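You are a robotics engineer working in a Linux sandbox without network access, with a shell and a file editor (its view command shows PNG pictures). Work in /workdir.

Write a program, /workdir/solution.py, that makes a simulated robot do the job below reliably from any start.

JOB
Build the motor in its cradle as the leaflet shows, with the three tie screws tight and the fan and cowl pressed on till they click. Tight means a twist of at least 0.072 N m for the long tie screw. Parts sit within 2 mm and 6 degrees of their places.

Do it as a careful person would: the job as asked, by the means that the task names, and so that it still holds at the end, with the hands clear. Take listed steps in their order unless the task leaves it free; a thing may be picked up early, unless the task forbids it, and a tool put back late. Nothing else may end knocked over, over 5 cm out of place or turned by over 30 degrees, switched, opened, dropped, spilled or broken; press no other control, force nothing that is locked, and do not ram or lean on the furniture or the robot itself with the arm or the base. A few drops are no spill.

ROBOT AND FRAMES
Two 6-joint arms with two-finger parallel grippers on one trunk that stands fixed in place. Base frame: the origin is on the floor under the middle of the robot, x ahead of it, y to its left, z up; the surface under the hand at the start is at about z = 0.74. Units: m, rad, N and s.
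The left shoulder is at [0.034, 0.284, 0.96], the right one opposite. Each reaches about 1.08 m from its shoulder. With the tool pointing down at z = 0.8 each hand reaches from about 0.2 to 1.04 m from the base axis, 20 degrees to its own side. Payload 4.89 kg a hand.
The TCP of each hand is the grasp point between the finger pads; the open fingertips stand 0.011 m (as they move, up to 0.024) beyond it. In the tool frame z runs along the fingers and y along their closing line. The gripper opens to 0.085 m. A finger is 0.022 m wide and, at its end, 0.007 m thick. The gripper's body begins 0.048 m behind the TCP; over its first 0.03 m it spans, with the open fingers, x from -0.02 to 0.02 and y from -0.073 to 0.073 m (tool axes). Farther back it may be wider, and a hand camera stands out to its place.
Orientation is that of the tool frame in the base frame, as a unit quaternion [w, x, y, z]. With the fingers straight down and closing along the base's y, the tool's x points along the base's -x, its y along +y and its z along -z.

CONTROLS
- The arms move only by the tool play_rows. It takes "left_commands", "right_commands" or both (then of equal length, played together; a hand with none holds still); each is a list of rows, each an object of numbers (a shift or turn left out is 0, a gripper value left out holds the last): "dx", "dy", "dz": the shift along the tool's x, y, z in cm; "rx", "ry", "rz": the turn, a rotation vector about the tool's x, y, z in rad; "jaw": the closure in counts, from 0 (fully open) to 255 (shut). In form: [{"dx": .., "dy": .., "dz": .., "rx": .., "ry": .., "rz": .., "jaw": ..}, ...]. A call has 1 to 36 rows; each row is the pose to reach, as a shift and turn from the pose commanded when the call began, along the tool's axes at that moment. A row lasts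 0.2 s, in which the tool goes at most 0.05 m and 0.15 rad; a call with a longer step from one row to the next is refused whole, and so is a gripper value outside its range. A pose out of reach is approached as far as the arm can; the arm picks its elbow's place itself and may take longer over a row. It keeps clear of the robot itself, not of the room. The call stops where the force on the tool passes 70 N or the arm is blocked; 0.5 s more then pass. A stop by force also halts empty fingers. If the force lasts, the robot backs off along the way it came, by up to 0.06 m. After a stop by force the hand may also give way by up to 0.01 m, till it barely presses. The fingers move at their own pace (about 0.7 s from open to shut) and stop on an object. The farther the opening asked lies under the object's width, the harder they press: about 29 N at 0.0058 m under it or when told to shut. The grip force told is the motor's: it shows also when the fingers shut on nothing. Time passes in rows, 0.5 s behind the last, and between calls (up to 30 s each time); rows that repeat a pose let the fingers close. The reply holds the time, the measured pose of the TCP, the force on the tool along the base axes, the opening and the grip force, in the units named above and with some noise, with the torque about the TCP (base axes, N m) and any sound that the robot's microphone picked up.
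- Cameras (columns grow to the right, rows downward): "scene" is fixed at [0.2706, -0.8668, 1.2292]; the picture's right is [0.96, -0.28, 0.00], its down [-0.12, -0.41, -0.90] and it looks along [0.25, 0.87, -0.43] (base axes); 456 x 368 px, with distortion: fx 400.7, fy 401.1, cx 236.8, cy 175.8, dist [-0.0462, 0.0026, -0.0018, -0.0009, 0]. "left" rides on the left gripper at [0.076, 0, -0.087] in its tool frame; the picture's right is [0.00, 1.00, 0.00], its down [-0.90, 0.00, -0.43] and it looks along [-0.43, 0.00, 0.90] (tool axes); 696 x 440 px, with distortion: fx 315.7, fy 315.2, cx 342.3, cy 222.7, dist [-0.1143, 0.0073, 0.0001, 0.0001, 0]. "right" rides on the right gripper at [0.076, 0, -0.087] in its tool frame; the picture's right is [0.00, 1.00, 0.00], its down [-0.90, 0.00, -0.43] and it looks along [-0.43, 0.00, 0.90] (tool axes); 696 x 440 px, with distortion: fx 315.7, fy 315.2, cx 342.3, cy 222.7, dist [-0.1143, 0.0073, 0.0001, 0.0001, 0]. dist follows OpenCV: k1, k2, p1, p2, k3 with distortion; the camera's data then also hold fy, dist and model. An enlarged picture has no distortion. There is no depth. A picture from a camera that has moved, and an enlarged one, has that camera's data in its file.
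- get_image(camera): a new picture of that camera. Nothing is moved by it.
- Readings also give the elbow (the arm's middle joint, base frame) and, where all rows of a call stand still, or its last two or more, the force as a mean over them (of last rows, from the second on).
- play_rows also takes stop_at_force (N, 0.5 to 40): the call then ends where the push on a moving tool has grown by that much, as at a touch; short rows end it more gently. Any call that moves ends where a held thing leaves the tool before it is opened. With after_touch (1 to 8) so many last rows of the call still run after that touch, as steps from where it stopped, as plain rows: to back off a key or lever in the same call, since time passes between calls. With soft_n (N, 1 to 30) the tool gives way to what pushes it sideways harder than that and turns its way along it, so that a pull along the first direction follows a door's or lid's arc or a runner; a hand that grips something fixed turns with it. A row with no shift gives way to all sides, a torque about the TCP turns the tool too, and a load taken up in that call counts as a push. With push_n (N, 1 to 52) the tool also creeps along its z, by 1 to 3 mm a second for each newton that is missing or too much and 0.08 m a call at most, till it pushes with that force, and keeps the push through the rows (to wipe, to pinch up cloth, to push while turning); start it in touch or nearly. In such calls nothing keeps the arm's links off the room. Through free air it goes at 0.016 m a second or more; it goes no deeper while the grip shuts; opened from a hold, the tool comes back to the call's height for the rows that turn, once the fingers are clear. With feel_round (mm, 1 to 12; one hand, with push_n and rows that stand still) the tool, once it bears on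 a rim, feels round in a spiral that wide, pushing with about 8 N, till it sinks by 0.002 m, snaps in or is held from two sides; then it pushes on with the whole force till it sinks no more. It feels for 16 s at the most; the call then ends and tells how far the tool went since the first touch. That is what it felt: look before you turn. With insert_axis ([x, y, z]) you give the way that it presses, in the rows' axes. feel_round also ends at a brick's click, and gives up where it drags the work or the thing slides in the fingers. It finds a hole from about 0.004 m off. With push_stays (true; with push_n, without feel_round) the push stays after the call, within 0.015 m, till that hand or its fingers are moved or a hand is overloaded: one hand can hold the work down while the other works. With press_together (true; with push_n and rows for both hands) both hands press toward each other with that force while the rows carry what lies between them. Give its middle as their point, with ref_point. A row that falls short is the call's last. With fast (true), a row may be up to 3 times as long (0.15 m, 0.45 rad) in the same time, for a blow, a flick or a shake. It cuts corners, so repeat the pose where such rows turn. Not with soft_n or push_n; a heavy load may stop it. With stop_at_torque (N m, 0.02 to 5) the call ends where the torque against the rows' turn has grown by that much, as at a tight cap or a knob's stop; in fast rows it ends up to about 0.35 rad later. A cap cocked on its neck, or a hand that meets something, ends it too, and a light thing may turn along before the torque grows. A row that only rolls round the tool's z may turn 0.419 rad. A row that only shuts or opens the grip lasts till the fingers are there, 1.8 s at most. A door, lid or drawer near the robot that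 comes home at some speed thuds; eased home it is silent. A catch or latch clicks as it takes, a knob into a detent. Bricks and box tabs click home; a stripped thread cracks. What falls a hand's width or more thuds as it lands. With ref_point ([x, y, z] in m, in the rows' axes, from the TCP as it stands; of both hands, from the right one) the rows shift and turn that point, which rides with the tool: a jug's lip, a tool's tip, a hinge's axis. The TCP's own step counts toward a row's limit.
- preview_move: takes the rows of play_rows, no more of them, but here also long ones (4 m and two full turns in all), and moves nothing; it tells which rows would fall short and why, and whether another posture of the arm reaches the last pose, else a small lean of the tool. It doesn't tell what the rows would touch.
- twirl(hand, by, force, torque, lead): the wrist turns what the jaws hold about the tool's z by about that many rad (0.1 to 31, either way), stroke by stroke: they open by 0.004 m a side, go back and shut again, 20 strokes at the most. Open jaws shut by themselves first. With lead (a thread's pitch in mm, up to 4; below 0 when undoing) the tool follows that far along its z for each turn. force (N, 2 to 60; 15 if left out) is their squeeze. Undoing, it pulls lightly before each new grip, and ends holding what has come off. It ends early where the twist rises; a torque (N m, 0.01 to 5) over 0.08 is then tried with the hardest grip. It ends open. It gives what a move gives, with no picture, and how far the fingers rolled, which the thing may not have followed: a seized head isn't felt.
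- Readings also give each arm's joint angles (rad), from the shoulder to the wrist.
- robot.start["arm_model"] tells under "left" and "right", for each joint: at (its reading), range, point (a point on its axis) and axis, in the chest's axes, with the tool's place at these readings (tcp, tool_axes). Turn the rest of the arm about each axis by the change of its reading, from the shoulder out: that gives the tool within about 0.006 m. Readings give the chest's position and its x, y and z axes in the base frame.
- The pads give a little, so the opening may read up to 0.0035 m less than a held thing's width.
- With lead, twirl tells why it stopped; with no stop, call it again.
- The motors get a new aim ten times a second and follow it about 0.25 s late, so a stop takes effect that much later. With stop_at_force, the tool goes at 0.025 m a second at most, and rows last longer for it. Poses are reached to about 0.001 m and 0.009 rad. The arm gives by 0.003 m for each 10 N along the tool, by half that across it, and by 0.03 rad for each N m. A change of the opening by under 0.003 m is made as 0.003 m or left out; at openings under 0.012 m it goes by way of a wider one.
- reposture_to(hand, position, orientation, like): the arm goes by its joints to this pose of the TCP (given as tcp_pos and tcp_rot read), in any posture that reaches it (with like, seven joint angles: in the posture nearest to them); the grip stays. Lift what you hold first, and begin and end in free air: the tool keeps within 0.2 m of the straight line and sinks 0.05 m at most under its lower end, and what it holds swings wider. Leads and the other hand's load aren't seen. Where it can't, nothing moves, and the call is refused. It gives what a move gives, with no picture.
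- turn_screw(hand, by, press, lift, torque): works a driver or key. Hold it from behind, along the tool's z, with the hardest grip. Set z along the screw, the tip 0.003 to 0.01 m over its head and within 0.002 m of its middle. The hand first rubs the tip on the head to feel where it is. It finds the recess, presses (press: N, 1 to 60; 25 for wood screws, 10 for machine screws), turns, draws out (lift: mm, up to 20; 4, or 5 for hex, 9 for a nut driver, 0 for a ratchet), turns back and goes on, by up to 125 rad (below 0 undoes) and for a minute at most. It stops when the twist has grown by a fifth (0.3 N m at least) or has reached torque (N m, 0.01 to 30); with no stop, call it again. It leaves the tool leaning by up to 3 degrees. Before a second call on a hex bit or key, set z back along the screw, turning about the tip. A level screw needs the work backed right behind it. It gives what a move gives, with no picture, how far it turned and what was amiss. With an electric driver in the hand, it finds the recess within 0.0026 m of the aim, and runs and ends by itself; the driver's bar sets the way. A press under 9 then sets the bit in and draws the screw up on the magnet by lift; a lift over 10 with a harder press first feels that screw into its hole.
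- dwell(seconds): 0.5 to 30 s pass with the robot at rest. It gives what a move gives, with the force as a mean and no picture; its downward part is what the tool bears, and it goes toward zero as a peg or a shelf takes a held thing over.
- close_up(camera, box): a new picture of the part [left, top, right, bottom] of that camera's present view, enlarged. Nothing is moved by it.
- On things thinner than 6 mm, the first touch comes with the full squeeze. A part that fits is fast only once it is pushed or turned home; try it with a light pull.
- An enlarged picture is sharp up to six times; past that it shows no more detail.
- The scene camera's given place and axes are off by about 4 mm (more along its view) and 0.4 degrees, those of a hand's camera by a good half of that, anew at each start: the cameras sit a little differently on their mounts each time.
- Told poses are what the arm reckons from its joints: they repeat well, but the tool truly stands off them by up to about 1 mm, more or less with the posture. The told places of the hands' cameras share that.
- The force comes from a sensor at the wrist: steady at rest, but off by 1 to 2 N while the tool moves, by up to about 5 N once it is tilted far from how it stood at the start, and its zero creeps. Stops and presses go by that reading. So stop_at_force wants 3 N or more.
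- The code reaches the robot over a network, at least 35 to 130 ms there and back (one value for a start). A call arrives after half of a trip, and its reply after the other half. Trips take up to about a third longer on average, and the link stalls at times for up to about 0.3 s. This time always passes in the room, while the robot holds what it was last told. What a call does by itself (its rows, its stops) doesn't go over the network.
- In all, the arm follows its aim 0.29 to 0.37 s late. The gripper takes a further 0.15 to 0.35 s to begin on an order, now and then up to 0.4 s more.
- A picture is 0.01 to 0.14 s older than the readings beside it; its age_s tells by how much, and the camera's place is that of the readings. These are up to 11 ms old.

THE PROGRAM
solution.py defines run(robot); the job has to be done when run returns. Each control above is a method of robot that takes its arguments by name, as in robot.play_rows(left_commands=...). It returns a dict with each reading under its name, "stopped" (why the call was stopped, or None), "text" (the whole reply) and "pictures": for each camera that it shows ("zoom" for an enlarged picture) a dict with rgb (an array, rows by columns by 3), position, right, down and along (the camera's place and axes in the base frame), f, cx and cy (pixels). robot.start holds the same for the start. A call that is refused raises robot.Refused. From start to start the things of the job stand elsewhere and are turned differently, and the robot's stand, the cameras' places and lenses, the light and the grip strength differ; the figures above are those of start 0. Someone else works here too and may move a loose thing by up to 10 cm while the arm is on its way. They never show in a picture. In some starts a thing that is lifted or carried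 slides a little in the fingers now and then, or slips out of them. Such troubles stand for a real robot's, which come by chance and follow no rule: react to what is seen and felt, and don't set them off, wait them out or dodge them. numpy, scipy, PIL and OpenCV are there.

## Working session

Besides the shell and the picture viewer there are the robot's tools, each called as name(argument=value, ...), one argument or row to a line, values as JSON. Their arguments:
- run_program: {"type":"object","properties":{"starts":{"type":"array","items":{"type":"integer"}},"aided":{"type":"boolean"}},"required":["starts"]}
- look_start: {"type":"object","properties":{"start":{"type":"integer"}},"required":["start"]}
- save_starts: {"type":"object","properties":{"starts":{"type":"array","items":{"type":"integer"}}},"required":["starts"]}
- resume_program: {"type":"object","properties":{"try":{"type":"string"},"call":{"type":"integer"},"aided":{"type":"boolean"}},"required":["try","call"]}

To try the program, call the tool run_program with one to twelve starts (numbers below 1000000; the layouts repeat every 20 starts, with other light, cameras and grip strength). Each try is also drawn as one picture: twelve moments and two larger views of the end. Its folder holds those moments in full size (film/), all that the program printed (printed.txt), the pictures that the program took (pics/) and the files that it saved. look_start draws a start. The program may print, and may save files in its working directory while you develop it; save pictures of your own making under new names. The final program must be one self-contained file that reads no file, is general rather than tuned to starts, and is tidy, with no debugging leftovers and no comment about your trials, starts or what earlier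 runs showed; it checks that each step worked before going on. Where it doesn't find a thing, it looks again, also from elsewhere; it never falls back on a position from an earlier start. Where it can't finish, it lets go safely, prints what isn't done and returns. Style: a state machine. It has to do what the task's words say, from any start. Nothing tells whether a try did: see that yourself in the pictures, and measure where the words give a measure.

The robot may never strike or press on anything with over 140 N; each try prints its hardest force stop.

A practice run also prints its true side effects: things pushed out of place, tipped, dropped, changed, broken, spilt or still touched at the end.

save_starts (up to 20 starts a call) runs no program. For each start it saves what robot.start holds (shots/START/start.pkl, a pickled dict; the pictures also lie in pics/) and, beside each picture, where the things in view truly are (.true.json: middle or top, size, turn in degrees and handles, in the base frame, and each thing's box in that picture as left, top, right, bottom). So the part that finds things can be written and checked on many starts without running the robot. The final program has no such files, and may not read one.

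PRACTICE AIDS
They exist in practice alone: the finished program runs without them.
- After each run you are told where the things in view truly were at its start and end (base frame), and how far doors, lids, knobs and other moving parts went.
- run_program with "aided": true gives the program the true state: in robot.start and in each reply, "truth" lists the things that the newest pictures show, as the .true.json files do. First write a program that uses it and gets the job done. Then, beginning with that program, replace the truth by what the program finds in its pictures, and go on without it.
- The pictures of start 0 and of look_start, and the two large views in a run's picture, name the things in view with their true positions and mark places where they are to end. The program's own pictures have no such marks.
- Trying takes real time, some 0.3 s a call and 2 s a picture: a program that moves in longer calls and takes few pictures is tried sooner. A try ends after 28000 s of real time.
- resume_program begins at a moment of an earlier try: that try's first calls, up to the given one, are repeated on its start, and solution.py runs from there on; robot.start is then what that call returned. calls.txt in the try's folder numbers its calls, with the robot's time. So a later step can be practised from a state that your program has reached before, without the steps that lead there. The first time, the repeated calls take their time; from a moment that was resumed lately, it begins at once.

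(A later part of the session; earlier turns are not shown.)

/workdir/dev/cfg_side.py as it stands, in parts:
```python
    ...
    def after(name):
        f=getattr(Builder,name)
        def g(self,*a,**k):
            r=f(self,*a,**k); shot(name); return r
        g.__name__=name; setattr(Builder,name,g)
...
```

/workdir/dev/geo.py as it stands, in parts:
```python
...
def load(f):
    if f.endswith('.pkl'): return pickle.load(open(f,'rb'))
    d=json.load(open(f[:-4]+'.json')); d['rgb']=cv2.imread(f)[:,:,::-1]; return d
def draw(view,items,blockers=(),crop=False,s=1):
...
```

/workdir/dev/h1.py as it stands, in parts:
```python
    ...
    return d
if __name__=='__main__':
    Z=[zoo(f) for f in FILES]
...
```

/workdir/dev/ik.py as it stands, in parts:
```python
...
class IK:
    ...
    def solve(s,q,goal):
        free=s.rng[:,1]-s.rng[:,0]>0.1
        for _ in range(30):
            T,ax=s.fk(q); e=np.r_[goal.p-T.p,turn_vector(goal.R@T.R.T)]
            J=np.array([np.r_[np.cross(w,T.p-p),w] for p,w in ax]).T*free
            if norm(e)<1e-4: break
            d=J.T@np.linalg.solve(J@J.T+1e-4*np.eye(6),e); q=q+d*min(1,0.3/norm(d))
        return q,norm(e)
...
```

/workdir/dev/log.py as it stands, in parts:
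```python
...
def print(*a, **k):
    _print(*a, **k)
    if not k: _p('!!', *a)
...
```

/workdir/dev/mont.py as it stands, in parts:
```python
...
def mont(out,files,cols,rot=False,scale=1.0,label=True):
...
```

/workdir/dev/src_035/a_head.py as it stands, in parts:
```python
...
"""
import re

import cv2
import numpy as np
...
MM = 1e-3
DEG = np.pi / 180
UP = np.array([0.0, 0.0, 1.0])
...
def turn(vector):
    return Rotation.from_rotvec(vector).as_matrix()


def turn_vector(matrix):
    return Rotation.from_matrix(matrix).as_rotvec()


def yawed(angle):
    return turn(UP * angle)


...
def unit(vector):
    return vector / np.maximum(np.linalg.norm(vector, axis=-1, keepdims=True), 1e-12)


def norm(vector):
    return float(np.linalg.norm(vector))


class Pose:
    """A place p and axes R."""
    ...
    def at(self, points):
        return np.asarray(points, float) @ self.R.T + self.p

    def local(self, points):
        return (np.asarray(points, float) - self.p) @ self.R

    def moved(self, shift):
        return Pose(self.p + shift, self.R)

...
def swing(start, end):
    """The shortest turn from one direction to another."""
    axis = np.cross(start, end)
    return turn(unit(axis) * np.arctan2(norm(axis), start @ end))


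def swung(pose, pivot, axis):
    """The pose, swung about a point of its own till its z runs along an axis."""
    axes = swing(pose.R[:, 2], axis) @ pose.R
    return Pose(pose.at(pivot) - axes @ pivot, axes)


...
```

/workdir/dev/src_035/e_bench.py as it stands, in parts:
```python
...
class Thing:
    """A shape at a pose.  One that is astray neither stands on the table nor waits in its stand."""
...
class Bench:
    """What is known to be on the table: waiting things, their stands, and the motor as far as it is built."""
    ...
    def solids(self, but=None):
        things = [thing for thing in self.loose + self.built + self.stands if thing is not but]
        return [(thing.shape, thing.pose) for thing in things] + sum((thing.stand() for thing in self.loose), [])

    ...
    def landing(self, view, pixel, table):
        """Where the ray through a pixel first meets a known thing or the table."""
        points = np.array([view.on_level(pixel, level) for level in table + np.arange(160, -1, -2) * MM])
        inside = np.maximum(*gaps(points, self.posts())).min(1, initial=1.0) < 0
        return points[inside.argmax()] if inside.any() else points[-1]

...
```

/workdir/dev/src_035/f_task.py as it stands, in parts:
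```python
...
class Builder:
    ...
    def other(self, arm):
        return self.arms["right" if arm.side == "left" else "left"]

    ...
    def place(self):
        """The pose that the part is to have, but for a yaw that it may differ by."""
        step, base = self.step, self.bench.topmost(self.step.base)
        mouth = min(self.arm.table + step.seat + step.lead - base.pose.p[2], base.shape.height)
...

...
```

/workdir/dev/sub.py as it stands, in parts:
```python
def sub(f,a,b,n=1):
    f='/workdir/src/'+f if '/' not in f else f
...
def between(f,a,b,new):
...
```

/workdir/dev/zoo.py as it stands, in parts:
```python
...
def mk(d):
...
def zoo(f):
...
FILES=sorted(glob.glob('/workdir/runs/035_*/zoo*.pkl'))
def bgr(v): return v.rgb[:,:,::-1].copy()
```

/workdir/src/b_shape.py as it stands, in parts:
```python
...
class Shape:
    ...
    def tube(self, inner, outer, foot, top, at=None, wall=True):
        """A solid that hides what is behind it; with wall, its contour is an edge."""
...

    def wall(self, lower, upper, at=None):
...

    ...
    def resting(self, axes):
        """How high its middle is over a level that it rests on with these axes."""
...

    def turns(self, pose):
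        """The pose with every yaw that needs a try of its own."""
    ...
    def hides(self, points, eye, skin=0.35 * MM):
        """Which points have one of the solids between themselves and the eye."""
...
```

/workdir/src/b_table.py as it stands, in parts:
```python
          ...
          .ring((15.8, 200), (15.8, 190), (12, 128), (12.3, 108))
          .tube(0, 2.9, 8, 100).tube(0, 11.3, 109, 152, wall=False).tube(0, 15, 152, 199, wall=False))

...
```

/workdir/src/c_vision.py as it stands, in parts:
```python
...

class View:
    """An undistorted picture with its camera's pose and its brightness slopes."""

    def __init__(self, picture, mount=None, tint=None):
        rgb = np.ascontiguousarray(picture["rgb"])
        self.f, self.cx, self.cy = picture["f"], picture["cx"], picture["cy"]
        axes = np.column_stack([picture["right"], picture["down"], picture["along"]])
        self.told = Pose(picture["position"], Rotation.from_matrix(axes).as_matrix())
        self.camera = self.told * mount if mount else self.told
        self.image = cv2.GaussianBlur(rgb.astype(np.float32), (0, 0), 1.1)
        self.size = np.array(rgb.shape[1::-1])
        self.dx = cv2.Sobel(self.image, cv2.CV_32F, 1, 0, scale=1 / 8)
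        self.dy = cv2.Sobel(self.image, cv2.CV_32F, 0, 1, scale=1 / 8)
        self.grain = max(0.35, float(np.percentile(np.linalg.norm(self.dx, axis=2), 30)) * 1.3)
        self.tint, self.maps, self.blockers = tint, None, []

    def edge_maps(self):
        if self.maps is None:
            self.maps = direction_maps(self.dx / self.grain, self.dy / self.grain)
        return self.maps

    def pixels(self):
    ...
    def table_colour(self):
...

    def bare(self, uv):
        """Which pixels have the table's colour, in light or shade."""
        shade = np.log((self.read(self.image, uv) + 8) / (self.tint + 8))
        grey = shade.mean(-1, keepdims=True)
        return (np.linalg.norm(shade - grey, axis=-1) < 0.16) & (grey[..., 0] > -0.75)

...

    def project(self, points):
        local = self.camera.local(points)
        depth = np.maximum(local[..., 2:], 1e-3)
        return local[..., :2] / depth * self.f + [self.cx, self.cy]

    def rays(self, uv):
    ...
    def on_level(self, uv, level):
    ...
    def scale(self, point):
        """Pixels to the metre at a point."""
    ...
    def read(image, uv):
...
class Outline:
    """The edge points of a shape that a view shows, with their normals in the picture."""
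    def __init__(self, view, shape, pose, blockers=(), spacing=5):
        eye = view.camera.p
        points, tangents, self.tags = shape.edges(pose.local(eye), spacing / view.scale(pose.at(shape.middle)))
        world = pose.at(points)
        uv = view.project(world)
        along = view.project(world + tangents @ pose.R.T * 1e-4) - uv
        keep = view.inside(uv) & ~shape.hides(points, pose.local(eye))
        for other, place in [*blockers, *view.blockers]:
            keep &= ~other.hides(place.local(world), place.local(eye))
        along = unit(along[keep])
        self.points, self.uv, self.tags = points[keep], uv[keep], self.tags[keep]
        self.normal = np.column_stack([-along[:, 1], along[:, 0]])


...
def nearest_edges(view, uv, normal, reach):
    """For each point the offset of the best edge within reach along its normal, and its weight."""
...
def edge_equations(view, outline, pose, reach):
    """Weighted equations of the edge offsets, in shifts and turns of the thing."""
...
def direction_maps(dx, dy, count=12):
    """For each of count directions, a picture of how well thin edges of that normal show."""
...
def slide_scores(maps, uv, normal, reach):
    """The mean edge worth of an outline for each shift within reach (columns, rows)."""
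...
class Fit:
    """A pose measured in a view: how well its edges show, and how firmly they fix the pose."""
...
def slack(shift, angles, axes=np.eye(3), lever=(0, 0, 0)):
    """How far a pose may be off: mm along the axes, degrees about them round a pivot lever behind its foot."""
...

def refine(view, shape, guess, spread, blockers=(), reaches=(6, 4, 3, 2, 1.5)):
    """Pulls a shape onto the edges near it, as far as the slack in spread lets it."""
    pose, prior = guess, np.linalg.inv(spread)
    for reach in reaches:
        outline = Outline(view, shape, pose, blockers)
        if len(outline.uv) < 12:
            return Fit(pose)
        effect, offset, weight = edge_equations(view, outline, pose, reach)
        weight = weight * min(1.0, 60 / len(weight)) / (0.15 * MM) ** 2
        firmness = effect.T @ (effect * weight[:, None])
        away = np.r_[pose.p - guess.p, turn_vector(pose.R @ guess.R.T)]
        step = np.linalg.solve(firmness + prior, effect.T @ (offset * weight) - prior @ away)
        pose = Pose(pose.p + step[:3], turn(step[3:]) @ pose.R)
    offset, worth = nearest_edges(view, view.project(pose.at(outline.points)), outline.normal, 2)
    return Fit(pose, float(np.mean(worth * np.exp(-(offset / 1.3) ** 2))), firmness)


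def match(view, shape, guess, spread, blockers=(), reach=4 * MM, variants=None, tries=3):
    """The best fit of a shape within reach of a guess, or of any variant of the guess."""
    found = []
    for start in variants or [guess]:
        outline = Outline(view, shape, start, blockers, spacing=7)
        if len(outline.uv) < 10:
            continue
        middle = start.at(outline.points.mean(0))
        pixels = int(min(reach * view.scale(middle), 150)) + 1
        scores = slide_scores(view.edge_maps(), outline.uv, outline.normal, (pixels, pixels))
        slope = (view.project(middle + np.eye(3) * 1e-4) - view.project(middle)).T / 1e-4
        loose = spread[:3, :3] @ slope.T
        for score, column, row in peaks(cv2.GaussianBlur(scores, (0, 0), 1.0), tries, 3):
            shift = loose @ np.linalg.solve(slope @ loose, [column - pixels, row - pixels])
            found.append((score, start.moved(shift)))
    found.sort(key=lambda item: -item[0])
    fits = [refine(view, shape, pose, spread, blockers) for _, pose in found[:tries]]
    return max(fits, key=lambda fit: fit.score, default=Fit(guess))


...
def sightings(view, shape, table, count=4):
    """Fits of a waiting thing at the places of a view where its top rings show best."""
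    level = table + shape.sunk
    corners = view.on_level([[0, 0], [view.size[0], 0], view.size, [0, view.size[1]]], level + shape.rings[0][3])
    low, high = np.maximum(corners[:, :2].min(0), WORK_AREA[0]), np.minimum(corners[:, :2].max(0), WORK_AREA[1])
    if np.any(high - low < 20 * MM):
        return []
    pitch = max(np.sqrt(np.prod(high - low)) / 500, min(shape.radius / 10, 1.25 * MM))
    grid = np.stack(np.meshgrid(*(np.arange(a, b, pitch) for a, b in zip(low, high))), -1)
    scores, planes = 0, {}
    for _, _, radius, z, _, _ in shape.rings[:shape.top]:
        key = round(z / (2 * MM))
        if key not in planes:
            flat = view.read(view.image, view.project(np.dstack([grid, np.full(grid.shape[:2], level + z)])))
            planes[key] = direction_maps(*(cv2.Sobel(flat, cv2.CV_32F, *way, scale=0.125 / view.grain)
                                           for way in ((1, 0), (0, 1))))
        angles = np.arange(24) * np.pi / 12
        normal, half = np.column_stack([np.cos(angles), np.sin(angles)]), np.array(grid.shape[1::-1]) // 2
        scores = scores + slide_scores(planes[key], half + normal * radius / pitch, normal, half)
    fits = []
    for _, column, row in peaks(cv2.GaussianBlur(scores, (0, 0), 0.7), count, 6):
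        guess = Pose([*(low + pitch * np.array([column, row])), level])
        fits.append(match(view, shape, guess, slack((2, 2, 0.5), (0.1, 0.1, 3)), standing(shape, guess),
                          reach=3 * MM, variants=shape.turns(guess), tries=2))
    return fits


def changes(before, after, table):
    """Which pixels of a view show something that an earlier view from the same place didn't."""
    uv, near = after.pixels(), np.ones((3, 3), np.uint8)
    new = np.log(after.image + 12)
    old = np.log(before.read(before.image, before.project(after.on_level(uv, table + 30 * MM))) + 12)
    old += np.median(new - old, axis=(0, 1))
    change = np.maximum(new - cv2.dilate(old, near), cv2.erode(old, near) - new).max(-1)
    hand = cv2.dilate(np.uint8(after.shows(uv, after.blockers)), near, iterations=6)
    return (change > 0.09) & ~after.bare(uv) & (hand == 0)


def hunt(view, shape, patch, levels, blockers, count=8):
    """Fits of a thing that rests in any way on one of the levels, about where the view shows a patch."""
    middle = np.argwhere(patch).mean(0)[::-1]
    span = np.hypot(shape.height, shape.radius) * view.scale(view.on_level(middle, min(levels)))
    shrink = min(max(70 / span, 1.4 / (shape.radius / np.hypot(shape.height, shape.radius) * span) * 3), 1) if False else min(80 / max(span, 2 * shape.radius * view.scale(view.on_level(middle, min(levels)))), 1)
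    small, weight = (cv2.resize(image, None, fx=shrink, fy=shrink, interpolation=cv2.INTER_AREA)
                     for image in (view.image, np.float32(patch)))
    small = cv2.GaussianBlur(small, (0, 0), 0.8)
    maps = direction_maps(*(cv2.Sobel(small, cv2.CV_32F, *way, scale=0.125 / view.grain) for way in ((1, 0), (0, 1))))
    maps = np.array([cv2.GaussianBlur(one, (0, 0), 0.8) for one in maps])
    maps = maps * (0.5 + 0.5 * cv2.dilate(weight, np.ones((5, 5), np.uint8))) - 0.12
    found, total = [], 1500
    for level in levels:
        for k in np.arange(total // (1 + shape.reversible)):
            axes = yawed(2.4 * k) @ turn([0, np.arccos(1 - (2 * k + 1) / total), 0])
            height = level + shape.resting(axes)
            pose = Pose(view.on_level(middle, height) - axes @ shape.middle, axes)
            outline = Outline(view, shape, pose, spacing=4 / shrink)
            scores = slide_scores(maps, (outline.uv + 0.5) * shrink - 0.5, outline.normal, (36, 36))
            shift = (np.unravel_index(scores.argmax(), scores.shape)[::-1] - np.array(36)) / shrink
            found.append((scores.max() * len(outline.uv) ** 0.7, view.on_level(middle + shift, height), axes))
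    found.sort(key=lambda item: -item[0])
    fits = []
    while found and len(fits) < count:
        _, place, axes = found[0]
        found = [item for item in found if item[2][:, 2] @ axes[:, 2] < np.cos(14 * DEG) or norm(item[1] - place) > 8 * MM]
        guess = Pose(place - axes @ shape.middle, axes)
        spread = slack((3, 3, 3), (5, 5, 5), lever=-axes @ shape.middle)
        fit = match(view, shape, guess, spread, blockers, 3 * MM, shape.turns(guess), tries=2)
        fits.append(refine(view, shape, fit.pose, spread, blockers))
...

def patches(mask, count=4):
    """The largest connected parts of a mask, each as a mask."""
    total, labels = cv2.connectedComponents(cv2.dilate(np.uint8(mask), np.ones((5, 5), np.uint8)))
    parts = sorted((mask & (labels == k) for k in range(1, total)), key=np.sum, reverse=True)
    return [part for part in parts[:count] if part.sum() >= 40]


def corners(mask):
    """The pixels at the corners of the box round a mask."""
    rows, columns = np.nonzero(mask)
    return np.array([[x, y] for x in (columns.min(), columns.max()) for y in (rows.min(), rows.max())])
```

View /workdir/v/a.jpg

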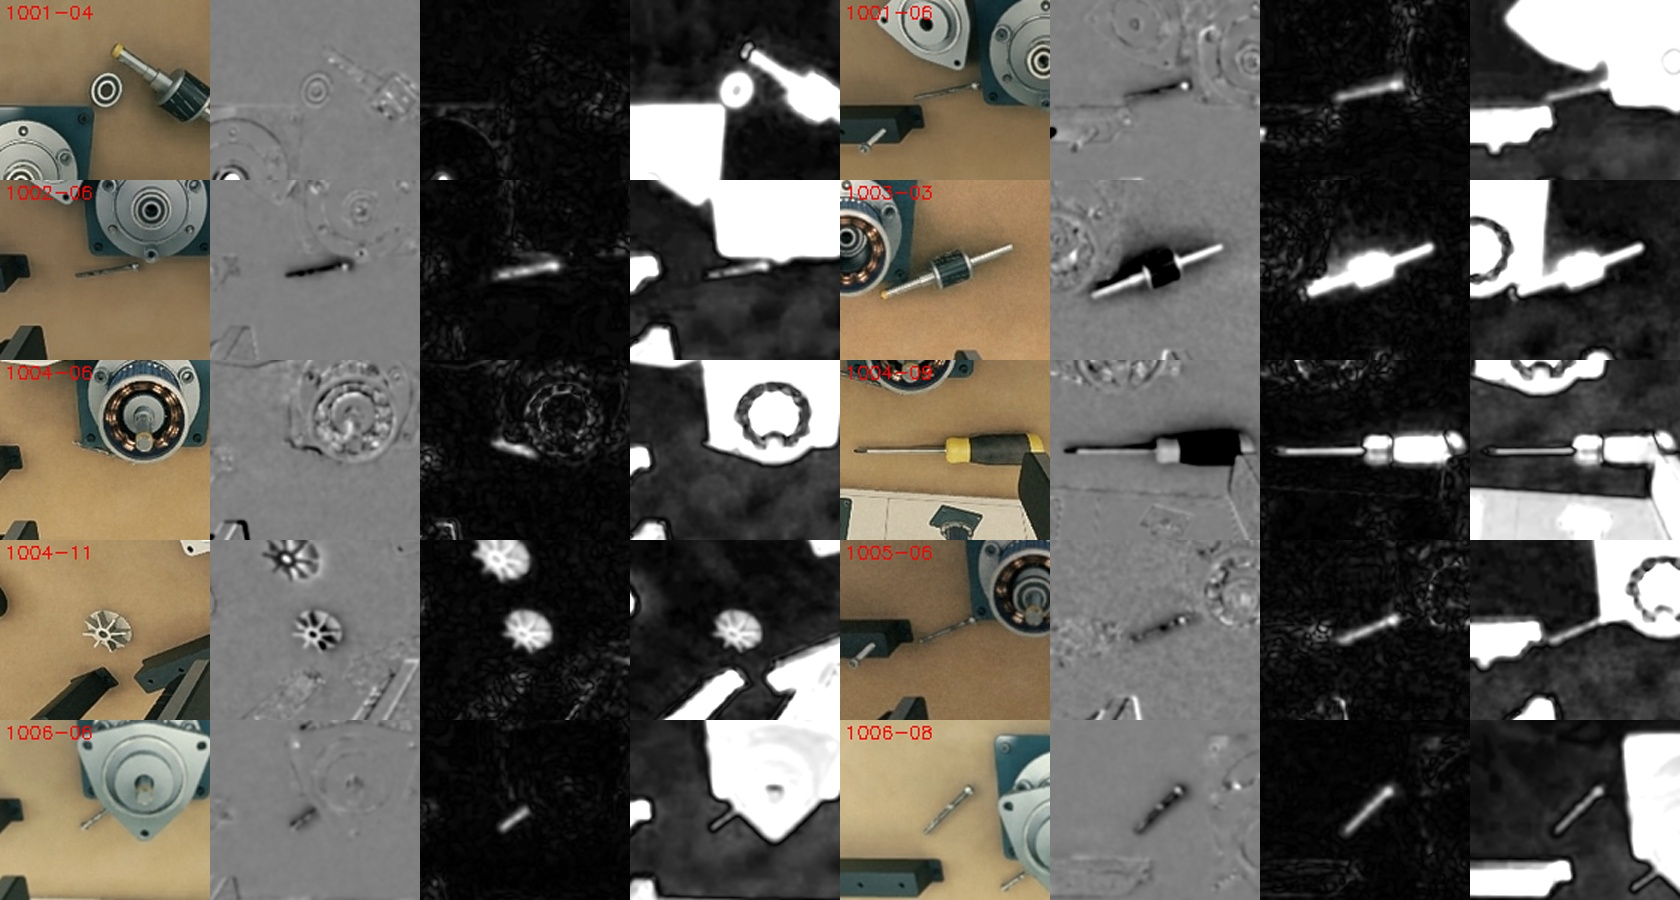

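```bash
cd /workdir/dev && python3 - <<'E'
from sub import *
between('c_vision.py','def changes(','def patches(','''def changes(before, after, table):
    """How much each pixel of a view differs from an earlier view from the same place; from 1 on it counts."""
    uv, near = after.pixels(), np.ones((3, 3), np.uint8)
    new = np.log(after.image + 30)
    old = np.log(before.read(before.image, before.project(after.on_level(uv, table + 30 * MM))) + 30)
    old += np.median(new - old, axis=(0, 1))
    light = np.maximum(new - cv2.dilate(old, near), cv2.erode(old, near) - new).max(-1)
    change = np.maximum(np.std(new - old, axis=-1) / 0.03, light / 0.12)
    return change * ~after.bare(uv, 0.07) * ~after.covered(after.blockers, 8)


def patches(change, count=4):
    """The weightiest connected parts of a change, each as a mask."""
    total, labels = cv2.connectedComponents(cv2.dilate(np.uint8(change > 1), np.ones((5, 5), np.uint8)))
    weights = np.bincount(labels.ravel(), np.clip(change - 1, 0, 1.5).ravel())
    return [(labels == k) & (change > 1) for k in np.argsort(-weights)[:count] if weights[k] > 20]


def overlap(view, shape, pose, patch, blockers):
    """The share that a patch and the part of a thing that shows have in common."""
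    uv = view.pixels()[::5, ::5]
    body, patch = view.shows(uv, [(shape, pose)]), patch[::5, ::5]
    points = view.camera.p + view.rays(uv[body]) * view.camera.local(pose.at(shape.middle))[2]
    body[body] = patch[body] | ~view.hidden(points, blockers)
    return np.sum(body & patch) / max(np.sum(body | patch), 1)


def hunt(view, shape, patch, levels, blockers, count=6):
    """Fits of a thing that rests in any way on one of the levels, about where the view shows a patch."""
    middle = np.argwhere(patch).mean(0)[::-1]
    shrink = min(80 / max(shape.height, 2 * shape.radius) / view.scale(view.on_level(middle, levels[0])), 1)
    small, weight = (cv2.resize(image, None, fx=shrink, fy=shrink, interpolation=cv2.INTER_AREA)
                     for image in (view.image, np.float32(patch)))
    maps = direction_maps(*brightness_slopes(cv2.GaussianBlur(small, (0, 0), 0.8) / view.grain))
    maps = np.array([cv2.GaussianBlur(one, (0, 0), 0.8) for one in maps])
    maps *= 0.3 + 0.7 * cv2.dilate(weight, np.ones((5, 5), np.uint8))
    found, total, reach = [], 1500, np.array([36, 36])
    for level, k in product(levels, range(total // (1 + shape.reversible))):
        axes = yawed(2.4 * k) @ turn([0, np.arccos(1 - (2 * k + 1) / total), 0])
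        height = level + shape.resting(axes)
        outline = Outline(view, shape, Pose(view.on_level(middle, height) - axes @ shape.middle, axes), (), 4 / shrink)
        scores = slide_scores(maps, (outline.uv + 0.5) * shrink - 0.5, outline.normal, reach)
        shift = (cv2.minMaxLoc(scores)[3] - reach) / shrink
        found.append(Fit(Pose(view.on_level(middle + shift, height) - axes @ shape.middle, axes),
                         scores.max() * np.sqrt(len(outline.uv))))
    found = sorted(found, key=lambda fit: -fit.score)[:200]
    found.sort(key=lambda fit: -fit.score * overlap(view, shape, fit.pose, patch, blockers))
    fits = []
    while found and len(fits) < count:
        guess = found[0].pose
        found = [fit for fit in found if fit.pose.R[:, 2] @ guess.R[:, 2] < np.cos(12 * DEG) or norm(fit.pose.p - guess.p) > 20 * MM]
        spread = slack((3, 3, 3), (5, 5, 5), lever=-guess.R @ shape.middle)
        fit = match(view, shape, guess, spread, blockers, 3 * MM, shape.turns(guess), tries=2)
        fits.append(refine([view], shape, fit.pose, spread, blockers))
        fits[-1].score *= np.sqrt(overlap(view, shape, fits[-1].pose, patch, blockers))
    return sorted(fits, key=lambda fit: -fit.score)


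def confirmed(first, second, shape, pose, blockers):
    """The best fit in two views of a thing that the first of them shows as if at a pose."""
    ray = unit(pose.at(shape.middle) - first.camera.p)
    hinge = unit(np.cross(ray, pose.R[:, 2]))
    variants = [swung(pose, shape.middle, turn(hinge * angle * DEG) @ pose.R[:, 2]).moved(ray * depth * MM)
                for angle in range(-18, 19, 3) for depth in range(-16, 17, 8)]
    spread = slack((1, 1, 5), (3, 3, 3), swing(UP, -ray), -pose.R @ shape.middle)
    fit = match(second, shape, pose, spread, blockers, 3 * MM, variants, tries=4)
    return refine([first, second], shape, fit.pose, spread, blockers, (10, 8, 6, 4, 3, 2))


''')
s=open('/workdir/src/c_vision.py').read()
i=s.index('def patches(mask, count=4)'); j=s.index('def corners(')
open('/workdir/src/c_vision.py','w').write(s[:i]+s[j:])
between('c_vision.py','def refine(','def match(','''def refine(views, shape, guess, spread, blockers=(), reaches=(6, 4, 3, 2, 1.5)):
    """Pulls a shape onto the edges near it in some views, as far as the slack in spread lets it."""
    pose, prior = guess, np.linalg.inv(spread)
    for reach in reaches:
        outlines = [Outline(view, shape, pose, blockers) for view in views]
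        if min(len(outline.uv) for outline in outlines) < 12:
            return Fit(pose)
        equations = [edge_equations(view, outline, pose, reach) for view, outline in zip(views, outlines)]
        effect, offset, weight = map(np.concatenate, zip(*equations))
        weight = weight * min(1.0, 60 / len(weight)) / (0.15 * MM) ** 2
        firmness = effect.T @ (effect * weight[:, None])
        away = np.r_[pose.p - guess.p, turn_vector(pose.R @ guess.R.T)]
        step = np.linalg.solve(firmness + prior, effect.T @ (offset * weight) - prior @ away)
        pose = Pose(pose.p + step[:3], turn(step[3:]) @ pose.R)
    edges = [nearest_edges(view, view.project(pose.at(outline.points)), outline.normal, 2)
             for view, outline in zip(views, outlines)]
    return Fit(pose, min(np.mean(worth * np.exp(-(offset / 1.3) ** 2)) for offset, worth in edges), firmness)


''')
sub('c_vision.py','refine(view, shape, pose, spread, blockers) for','refine([view], shape, pose, spread, blockers) for')
sub('c_vision.py','''        self.dx = cv2.Sobel(self.image, cv2.CV_32F, 1, 0, scale=1 / 8)
        self.dy = cv2.Sobel(self.image, cv2.CV_32F, 0, 1, scale=1 / 8)
''','''        self.dx, self.dy = brightness_slopes(self.image)
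''')
sub('c_vision.py','''class View:''','''def brightness_slopes(image):
    return [cv2.Sobel(image, cv2.CV_32F, *way, scale=1 / 8) for way in ((1, 0), (0, 1))]


class View:''')
sub('c_vision.py','''direction_maps(*(cv2.Sobel(flat, cv2.CV_32F, *way, scale=0.125 / view.grain)
                                           for way in ((1, 0), (0, 1))))''','''direction_maps(*brightness_slopes(flat / view.grain))''')
between('c_vision.py','    def bare(','    def project(','''    def bare(self, uv, within=0.16):
        """Which pixels have the table's colour, in light or shade."""
        shade = np.log((self.read(self.image, uv) + 8) / (self.tint + 8))
        grey = shade.mean(-1, keepdims=True)
        return (np.linalg.norm(shade - grey, axis=-1) < within) & (grey[..., 0] > -0.75)

    def hidden(self, points, solids):
        """Which points are behind one of the solids."""
        hidden = np.zeros(len(points), bool)
        for shape, pose in solids:
            hidden |= shape.hides(pose.local(points), pose.local(self.camera.p))
        return hidden

    def shows(self, uv, solids):
        """Which pixels one of the solids covers."""
        return self.hidden(self.camera.p + self.rays(uv).reshape(-1, 3), solids).reshape(uv.shape[:-1])

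    def covered(self, solids, margin):
        """A mask of the solids, with a margin of that many pixels."""
        mask = np.uint8(self.shows(self.pixels()[::2, ::2], solids))
        return cv2.resize(cv2.dilate(mask, np.ones((margin + 1,) * 2, np.uint8)), tuple(self.size)) > 0

''')
sub('c_vision.py','''        for other, place in [*blockers, *view.blockers]:
            keep &= ~other.hides(place.local(world), place.local(eye))
''','''        keep &= ~view.hidden(world, [*blockers, *view.blockers])
''')
sub('a_head.py','import re\n','import re\nfrom itertools import product\n')
E
cat > h2.py <<'E'
from zoo import *
import time
from multiprocessing import Pool
cv2.setNumThreads(1)
def one(f):
    r=zoo(f); t=r.get('truth'); sh=r['shape']
    if not t or len(r['views'])<2: return None
    b=Bench(); b.built=[Thing(*s) for s in r['solids']]
    a,v=r['after'],r['views'][0]; a.tint=a.table_colour()
    m=changes(r['before'],a,r['table']); P=patches(m)
    c=a.project(np.array(t['centre']))
    d=[np.linalg.norm(np.argwhere(p)[:,::-1]-c,axis=1).min() for p in P]
    head='%-8s %-6s t%3d %s'%(r['id'],sh.name.split()[-1][-6:],t['tilt'],' '.join('%d%s'%(p.sum(),'*'*bool(x<20)) for p,x in zip(P,d)))
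    if not P or min(d)>40: return head,bgr(v)
    p=P[int(np.argmin(d))]
    patch=a.read(np.float32(p),a.project(v.camera.p+v.rays(v.pixels())))>0.5
    if not patch.any(): return head,bgr(v)
    land=b.landing(a,np.argwhere(p).mean(0)[::-1],r['table'])[2]
    levels=[r['table']]+[land]*bool(land>r['table']+0.008)
    t0=time.time(); fits=hunt(v,sh,patch,levels,r['solids'])
    w=r['views'][-1]
    both=[confirmed(v,w,sh,f.pose,r['solids']) for f in fits[:4]]; t0=time.time()-t0
    pickle.dump([(f.pose.p,f.pose.R,f.score) for f in fits],open('/tmp/h_%s.pkl'%r['id'],'wb'))
    fmt=lambda fits:' '.join('%02d/%d/%d'%(f.score*100,norm(f.pose.at(sh.middle)-t['centre'])/MM,f.pose.tilt/DEG) for f in fits)
    best=max(both,key=lambda f:f.score)
    im=draw(w,[(sh,best.pose)],r['solids']); cv2.putText(im,r['id'],(3,30),0,1,(0,0,255),2)
    return '%-38s t%2.0f '%(head,t0)+fmt(fits[:4])+' || '+fmt(sorted(both,key=lambda f:-f.score)[:3]),im
if __name__=='__main__':
    F=[f for f in FILES if not sys.argv[1:] or any(a in f.replace('/zoo','-') for a in sys.argv[1:])]
    out=[o for o in Pool(2).map(one,F,1) if o]
    for o in sorted(out,key=lambda o:o[0][9:15]): print(o[0])
    mont('/workdir/v/a.jpg',[o[1] for o in out],8 if len(out)>16 else 4,scale=0.33 if len(out)>16 else 0.6)
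E
export OMP_NUM_THREADS=1 OPENBLAS_NUM_THREADS=1; time python3 h2.py
```

```text
1001-12  cowl   t  0 2588* 176 237 139 t20 26/10/1 23/18/14 22/17/15 22/16/10 || 58/1/0 27/2/9 26/3/13
1002-12  cowl   t  6 1965* 31 37       t13 52/1/5 33/11/84 21/0/11 20/14/93 || 54/1/5 54/1/5 09/9/83
1004-12  cowl   t  0 3645* 296 131 89  t14 65/1/0 43/19/90 32/16/91 29/5/9 || 66/1/0 66/1/0 10/25/106
1006-12  cowl   t 13 3284* 40          t16 52/1/13 36/13/88 25/13/88 20/3/5 || 60/1/13 18/14/95 18/1/11
1001-09  driver t173 2662* 465 254 203 t 5 28/16/92 28/22/101 24/55/111 24/33/67 || 28/5/85 23/4/84 21/27/74
1002-09  driver t101 1473* 227 174 100 t 6 16/86/140 16/77/121 13/40/111 13/88/133 || 17/104/145 16/107/145 12/37/114
1003-09  driver t 84 3412* 396 188 26  t 6 34/28/85 32/9/68 31/29/54 23/15/89 || 31/5/73 24/25/62 23/13/70
1004-09  driver t  0 1153* 214 145 56  t 6 34/5/90 34/12/94 33/30/100 33/42/115 || 38/4/86 28/6/82 19/13/84
1005-09  driver t  0 4937* 170 91 70   t 6 31/18/97 28/13/97 27/27/68 27/66/131 || 23/1/88 23/30/53 21/3/88
1006-09  driver t101 2148* 211 103 90  t 7 33/14/94 28/14/94 21/4/85 21/54/118 || 27/6/87 25/6/87 25/6/87
1001-01  earing t 29 542* 330 281 136  t 7 63/1/28 40/4/50 30/1/35 28/2/22 || 44/0/28 39/0/28 22/0/27
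1001-04  earing t  0 283 67
1002-04  earing t180 2709 517*         t 6 61/0/0 61/0/0 34/5/52 31/2/9 || 31/1/0 26/1/0 26/1/0
1003-04  earing t180 507* 122 64       t 7 64/2/0 64/2/0 45/3/68 33/4/8 || 21/2/0 20/2/0 20/3/2
1004-04  earing t 27 873 508* 157 78   t 7 42/0/23 39/1/29 32/3/24 29/6/49 || 72/0/26 72/0/26 44/1/30
1001-11  fan    t  0 2038* 263 55 106  t10 52/2/6 48/11/8 45/5/8 34/7/20 || 33/2/8 21/1/0 18/1/0
1003-11  fan    t 17 2004*             t18 34/6/10 30/8/9 27/13/27 25/13/18 || 49/1/17 33/1/10 27/2/5
1004-11  fan    t  0 702* 841 287 126  t12 33/3/7 33/5/7 31/4/6 25/7/20 || 41/1/0 41/1/0 31/1/2
1006-11  fan    t  0 1854*             t13 66/1/0 50/3/3 49/4/3 35/9/27 || 31/0/5 31/1/0 30/1/0
1001-03  rotor  t 90 2945* 626 140 74  t 9 35/4/90 35/3/90 22/10/103 20/2/104 || 41/1/89 41/1/89 28/0/90
1002-03  rotor  t 90 2906* 2423 675 27 t 9 20/8/98 19/12/106 19/6/86 16/42/52 || 30/4/91 26/6/90 26/6/90
1003-03  rotor  t 90 1719* 659 82      t10 35/4/90 21/7/73 20/15/109 20/9/102 || 46/2/89 33/3/89 19/7/100
1001-06  screw  t 88 399* 126 243 132  t 5 24/4/97 21/7/105 21/9/77 21/24/133 || 30/11/118 22/6/92 20/1/96
1001-07  screw  t 47 221* 208 119      t 5 34/11/51 29/7/167 24/6/156 20/1/135 || 33/2/48 28/5/132 19/24/151
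1001-08  screw  t 88 371* 83           t 5 29/5/77 27/5/100 21/34/154 19/28/140 || 45/1/88 33/5/96 17/11/126
1002-06  screw  t 88 320* 79           t 5 26/30/140 21/14/66 18/25/127 18/21/119 || 31/2/82 25/7/106 24/13/124
1002-07  screw  t 95 643* 134 58 79    t 5 43/4/103 33/1/104 32/8/124 27/13/42 || 34/8/90 29/8/89 16/11/108
1002-08  screw  t 80 406* 116 23 69    t 5 28/7/77 27/21/141 25/4/96 18/27/154 || 30/0/80 24/1/98 23/16/141
1003-06  screw  t 96 269* 99 74 35     t 5 22/21/127 22/7/107 19/27/136 19/7/89 || 30/5/85 21/4/90 16/36/148
1003-07  screw  t 16 152 101 99 112
1003-08  screw  t 86 282* 121 75 95    t 5 24/3/91 19/4/64 18/13/126 16/17/138 || 20/7/87 16/10/83 13/39/124
1004-06  screw  t 88 304* 122 90       t 8 16/21/49 16/28/41 15/17/121 13/29/143 || 28/32/137 25/34/41 22/10/62
1004-07  screw  t  0 469 284 163 120
1004-08  screw  t 88 507* 128 109 78   t 5 20/7/92 14/7/60 13/18/134 13/14/125 || 26/5/96 18/5/105 15/4/78
1005-06  screw  t 88 324* 83 104       t 6 21/4/83 20/34/153 14/29/138 13/18/108 || 27/2/90 21/40/155 19/21/128
1005-07  screw  t 93 430* 129 96 126   t 5 19/48/144 18/44/132 16/45/32 14/48/62 || 23/42/137 20/38/64 19/32/118
1005-08  screw  t 90 525* 130 79 94    t 7 26/25/124 22/5/91 21/18/112 20/18/74 || 34/1/90 25/3/90 18/5/95
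1006-06  screw  t 96 137 114* 39       t 6 26/14/112 21/18/47 20/25/20 18/26/15 || 14/43/21 14/30/59 13/8/98
1006-07  screw  t 99 306* 125          t 6 25/8/110 24/13/123 22/4/91 18/5/105 || 27/17/89 24/11/106 22/15/102
1006-08  screw  t 88 520 307* 96 92    t 6 40/5/85 40/8/107 30/32/150 20/28/135 || 40/3/86 28/6/92 23/48/135
1001-10  seal   t  0 150 139 56
1002-10  seal   t 90 439*              t 6 20/1/82 13/2/46 12/1/37 11/1/40 || 24/2/91 15/5/59 12/10/29
1003-10  seal   t 90 307* 328 168 56   t 6 41/1/89 23/1/82 18/3/47 15/0/67 || 60/1/90 33/0/87 19/0/90
1004-10  seal   t  0 394* 93 27 29     t 6 67/1/0 67/1/0 53/1/3 48/1/5 || 82/1/0 81/1/0 81/1/0
1006-10  seal   t 90 90 84 57 25
1001-05  shield t  0 4112* 126 72 199  t16 33/10/9 29/6/11 29/10/9 22/16/24 || 57/7/0 40/7/4 31/9/7
1002-05  shield t  0 3825* 103         t16 63/7/0 35/11/9 30/10/15 24/22/33 || 73/7/0 45/8/5 27/6/11
1003-05  shield t  0 4320*             t17 64/5/0 64/5/0 33/11/10 31/8/13 || 67/5/0 67/5/0 46/5/4
1004-05  shield t  8 4229* 59          t16 38/6/4 31/12/17 31/14/14 24/8/15 || 76/5/7 76/5/7 38/6/6
1005-05  shield t180 3151* 99 72       t13 18/36/124 16/37/111 14/39/119 11/52/110 || 12/26/118 12/37/114 09/41/116
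1001-02  stator t  0 2754*             t13 56/0/0 22/6/10 22/6/69 20/1/82 || 63/0/0 15/5/11 11/17/83
1002-02  stator t 90 3187*             t12 63/0/90 28/1/89 22/11/74 20/16/32 || 52/0/90 50/0/89 50/0/89
real	3m37.325s
user	7m3.248s
sys	0m1.454s
```

```bash
cd /workdir/dev && export OMP_NUM_THREADS=1 OPENBLAS_NUM_THREADS=1; cat > h4.py <<'E'
from zoo import *
ims=[]
for f in FILES:
    if not any(a in f.replace('/zoo','-') for a in sys.argv[1:]): continue
    r=zoo(f); v=r['views'][0]; p,R,s=pickle.load(open('/tmp/h_%s.pkl'%r['id'],'rb'))[0]
    im=draw(v,[(r['shape'],Pose(p,R))],r['solids']); cv2.putText(im,r['id']+' %.1f px/mm g%.1f'%(v.scale(p)/1000,v.grain),(3,30),0,1,(0,0,255),2); ims.append(im)
mont('/workdir/v/a.jpg',ims,3,scale=0.85)
E
python3 h4.py 1001-06 1002-06 1002-07 1003-06 1005-07 1006-08 1002-09 1005-09 1002-03
```

```text
(no output)
```

View /workdir/v/a.jpg

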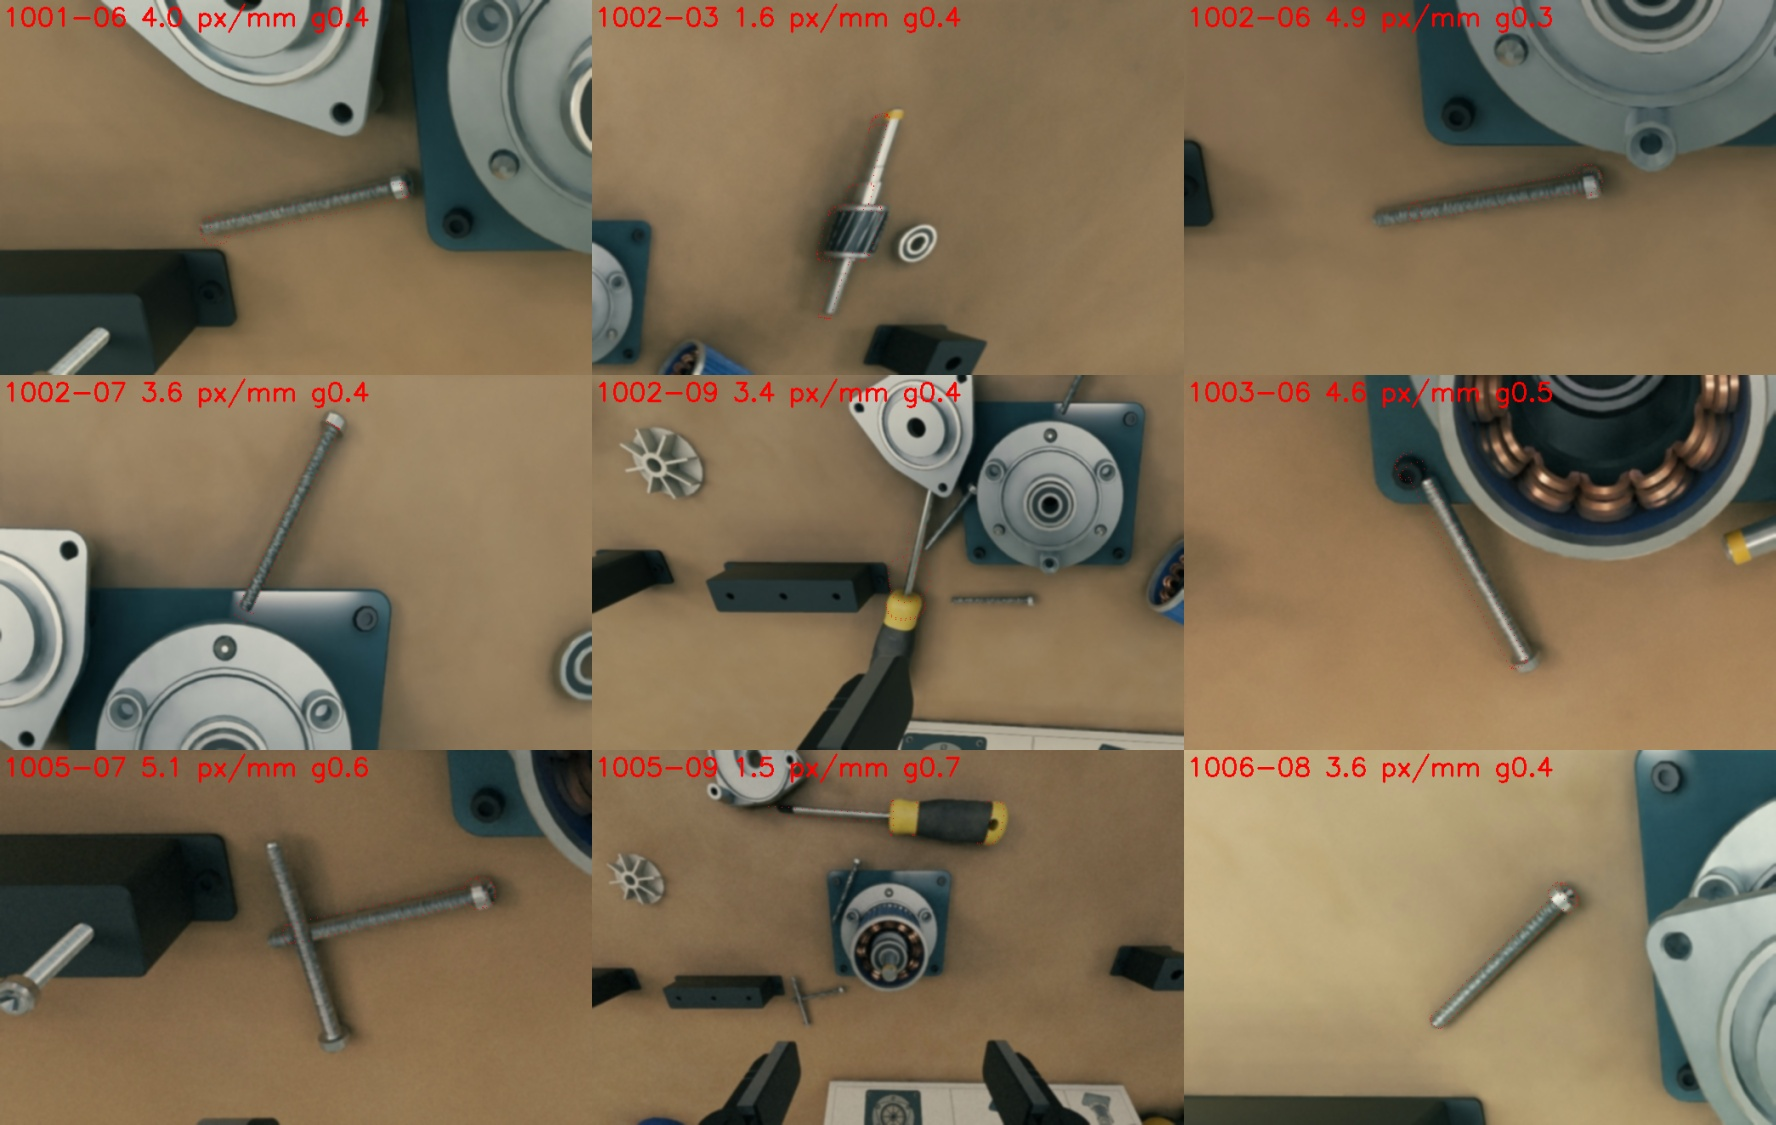

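```bash
cd /workdir/dev && export OMP_NUM_THREADS=1 OPENBLAS_NUM_THREADS=1; python3 - <<'E'
from sub import *
between('c_vision.py','        self.image = cv2.GaussianBlur(rgb','    def edge_maps','''        self.size, self.tint, self.blockers = np.array(rgb.shape[1::-1]), tint, []
        self.show(cv2.GaussianBlur(rgb.astype(np.float32), (0, 0), 1.1))

    def show(self, image):
        self.image, self.maps = image, None
        self.dx, self.dy = brightness_slopes(image)
        self.grain = max(0.35, float(np.percentile(np.linalg.norm(self.dx, axis=2), 30)) * 1.3)

    def hues(self):
        """The view in colours alone: shadows and the gleam of bare metal make no edges there."""
        view, shade = copy(self), np.log(cv2.GaussianBlur(self.image, (0, 0), 0.7) + 30)
        view.show(100 * (shade - shade.mean(-1, keepdims=True)))
        return view

''')
sub('a_head.py','import re\n','import re\nfrom copy import copy\n')
sub('b_table.py','''.tube(0, 11.3, 109, 152, wall=False).tube(0, 15, 152, 199, wall=False))''','''.tube(0, 11.3, 102, 135, wall=False).tube(0, 15, 135, 204, wall=False)
          .wall((13.2, 107), (13, 126)).wall((13.2, 127), (16.3, 148)).wall((16.5, 150), (16.7, 194)))''')
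E
sed -i "s/    t0=time.time(); fits=hunt/    w=r['views'][-1]; v0=v\n    if sh.height>2.5*sh.radius: v,w=v.hues(),w.hues()\n    t0=time.time(); fits=hunt/; /^    w=r\['views'\]\[-1\]$/d; s/im=draw(w,/im=draw(r['views'][-1],/" h2.py; time python3 h2.py 1-03 2-03 3-03 -06 -07 -08 -09
python3 - <<'E'
from zoo import *
ims=[]
for f in FILES:
    if not any(a in f.replace('/zoo','-') for a in '1001-06 1002-06 1002-07 1003-06 1005-07 1006-08 1002-09 1005-09 1002-03'.split()): continue
    r=zoo(f); v=r['views'][0].hues(); p,R,s=pickle.load(open('/tmp/h_%s.pkl'%r['id'],'rb'))[0]; v.image=v.image*3+128
    im=draw(v,[(r['shape'],Pose(p,R))],r['solids']); cv2.putText(im,r['id']+' %.1f px/mm g%.1f'%(v.scale(p)/1000,v.grain),(3,30),0,1,(0,0,255),2); ims.append(im)
mont('/workdir/v/b.jpg',ims,3,scale=0.85)
E
```

```text
1001-09  driver t173 2662* 465 254 203 t 8 27/8/90 27/9/87 26/11/87 25/19/105 || 33/2/87 30/5/88 30/1/83
1002-09  driver t101 1473* 227 174 100 t 8 12/83/116 12/67/105 11/73/93 11/77/108 || 11/70/82 09/66/99 09/70/120
1003-09  driver t 84 3412* 396 188 26  t 9 28/15/77 28/9/64 26/25/82 24/18/85 || 27/4/74 25/4/72 23/5/72
1004-09  driver t  0 1153* 214 145 56  t 9 32/15/83 28/11/96 27/8/85 25/67/122 || 36/4/88 34/3/87 27/12/84
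1005-09  driver t  0 4937* 170 91 70   t 8 38/27/79 37/20/85 30/9/92 25/24/107 || 33/4/88 23/19/86 23/14/81
1006-09  driver t101 2148* 211 103 90  t 9 30/10/83 22/3/73 22/46/112 21/25/75 || 31/4/87 22/5/83 14/5/88
1001-03  rotor  t 90 2945* 626 140 74  t11 19/11/100 17/1/86 16/4/77 14/1/95 || 24/1/90 24/1/90 24/1/90
1002-03  rotor  t 90 2906* 2423 675 27 t11 17/2/92 17/7/102 16/9/79 16/10/108 || 20/1/90 19/1/90 18/1/90
1003-03  rotor  t 90 1719* 659 82      t11 19/4/92 16/13/110 15/3/76 14/7/103 || 26/2/90 26/2/90 14/11/93
1001-06  screw  t 88 399* 126 243 132  t 6 20/29/138 17/23/125 16/7/99 11/10/104 || 26/1/98 22/6/100 21/12/115
1001-07  screw  t 47 221* 208 119      t 5 21/11/168 15/2/43 14/6/121 14/5/55 || 23/1/46 19/31/150 11/6/131
1001-08  screw  t 88 371* 83           t 6 15/33/156 15/39/168 14/26/140 14/1/89 || 18/1/84 12/31/149 11/30/149
1002-06  screw  t 88 320* 79           t 6 21/23/125 18/27/134 18/11/69 17/22/54 || 25/3/86 13/19/121 13/22/129
1002-07  screw  t 95 643* 134 58 79    t 6 17/10/116 17/8/107 15/6/77 15/17/40 || 26/4/95 25/1/94 12/6/98
1002-08  screw  t 80 406* 116 23 69    t 5 18/23/142 18/25/157 18/3/100 17/0/80 || 18/0/80 15/1/99 13/13/141
1003-06  screw  t 96 269* 99 74 35     t 7 23/6/114 22/4/81 19/19/47 17/23/131 || 30/1/94 13/4/96 07/29/144
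1003-07  screw  t 16 152 101 99 112
1003-08  screw  t 86 282* 121 75 95    t 7 19/10/80 15/6/107 14/3/94 12/12/120 || 17/8/90 16/7/87 16/1/99
1004-06  screw  t 88 304* 122 90       t10 20/23/126 18/15/114 17/18/57 15/27/39 || 16/1/97 12/39/137 11/16/54
1004-07  screw  t  0 469 284 163 120
1004-08  screw  t 88 507* 128 109 78   t 7 18/16/132 15/24/88 11/23/147 10/14/52 || 26/18/83 20/8/125 10/12/73
1005-06  screw  t 88 324* 83 104       t 7 19/35/149 15/31/136 15/8/77 14/6/92 || 24/3/89 21/5/91 16/51/148
1005-07  screw  t 93 430* 129 96 126   t 6 17/2/94 16/50/148 15/43/135 14/24/86 || 31/0/92 27/23/88 20/41/135
1005-08  screw  t 90 525* 130 79 94    t 9 22/4/110 21/22/123 20/3/84 19/2/90 || 26/0/89 12/7/92 10/9/106
1006-06  screw  t 96 137 114* 39       t 7 20/2/103 19/7/111 18/1/86 11/27/14 || 24/4/95 21/1/96 17/2/95
1006-07  screw  t 99 306* 125          t 7 18/0/99 17/10/84 16/14/126 16/8/64 || 24/4/95 17/12/109 16/12/63
1006-08  screw  t 88 520 307* 96 92    t 7 25/35/151 21/38/164 20/3/86 19/26/133 || 24/49/133 22/45/133 11/1/85
real	1m42.849s
user	3m13.419s
sys	0m0.959s
```

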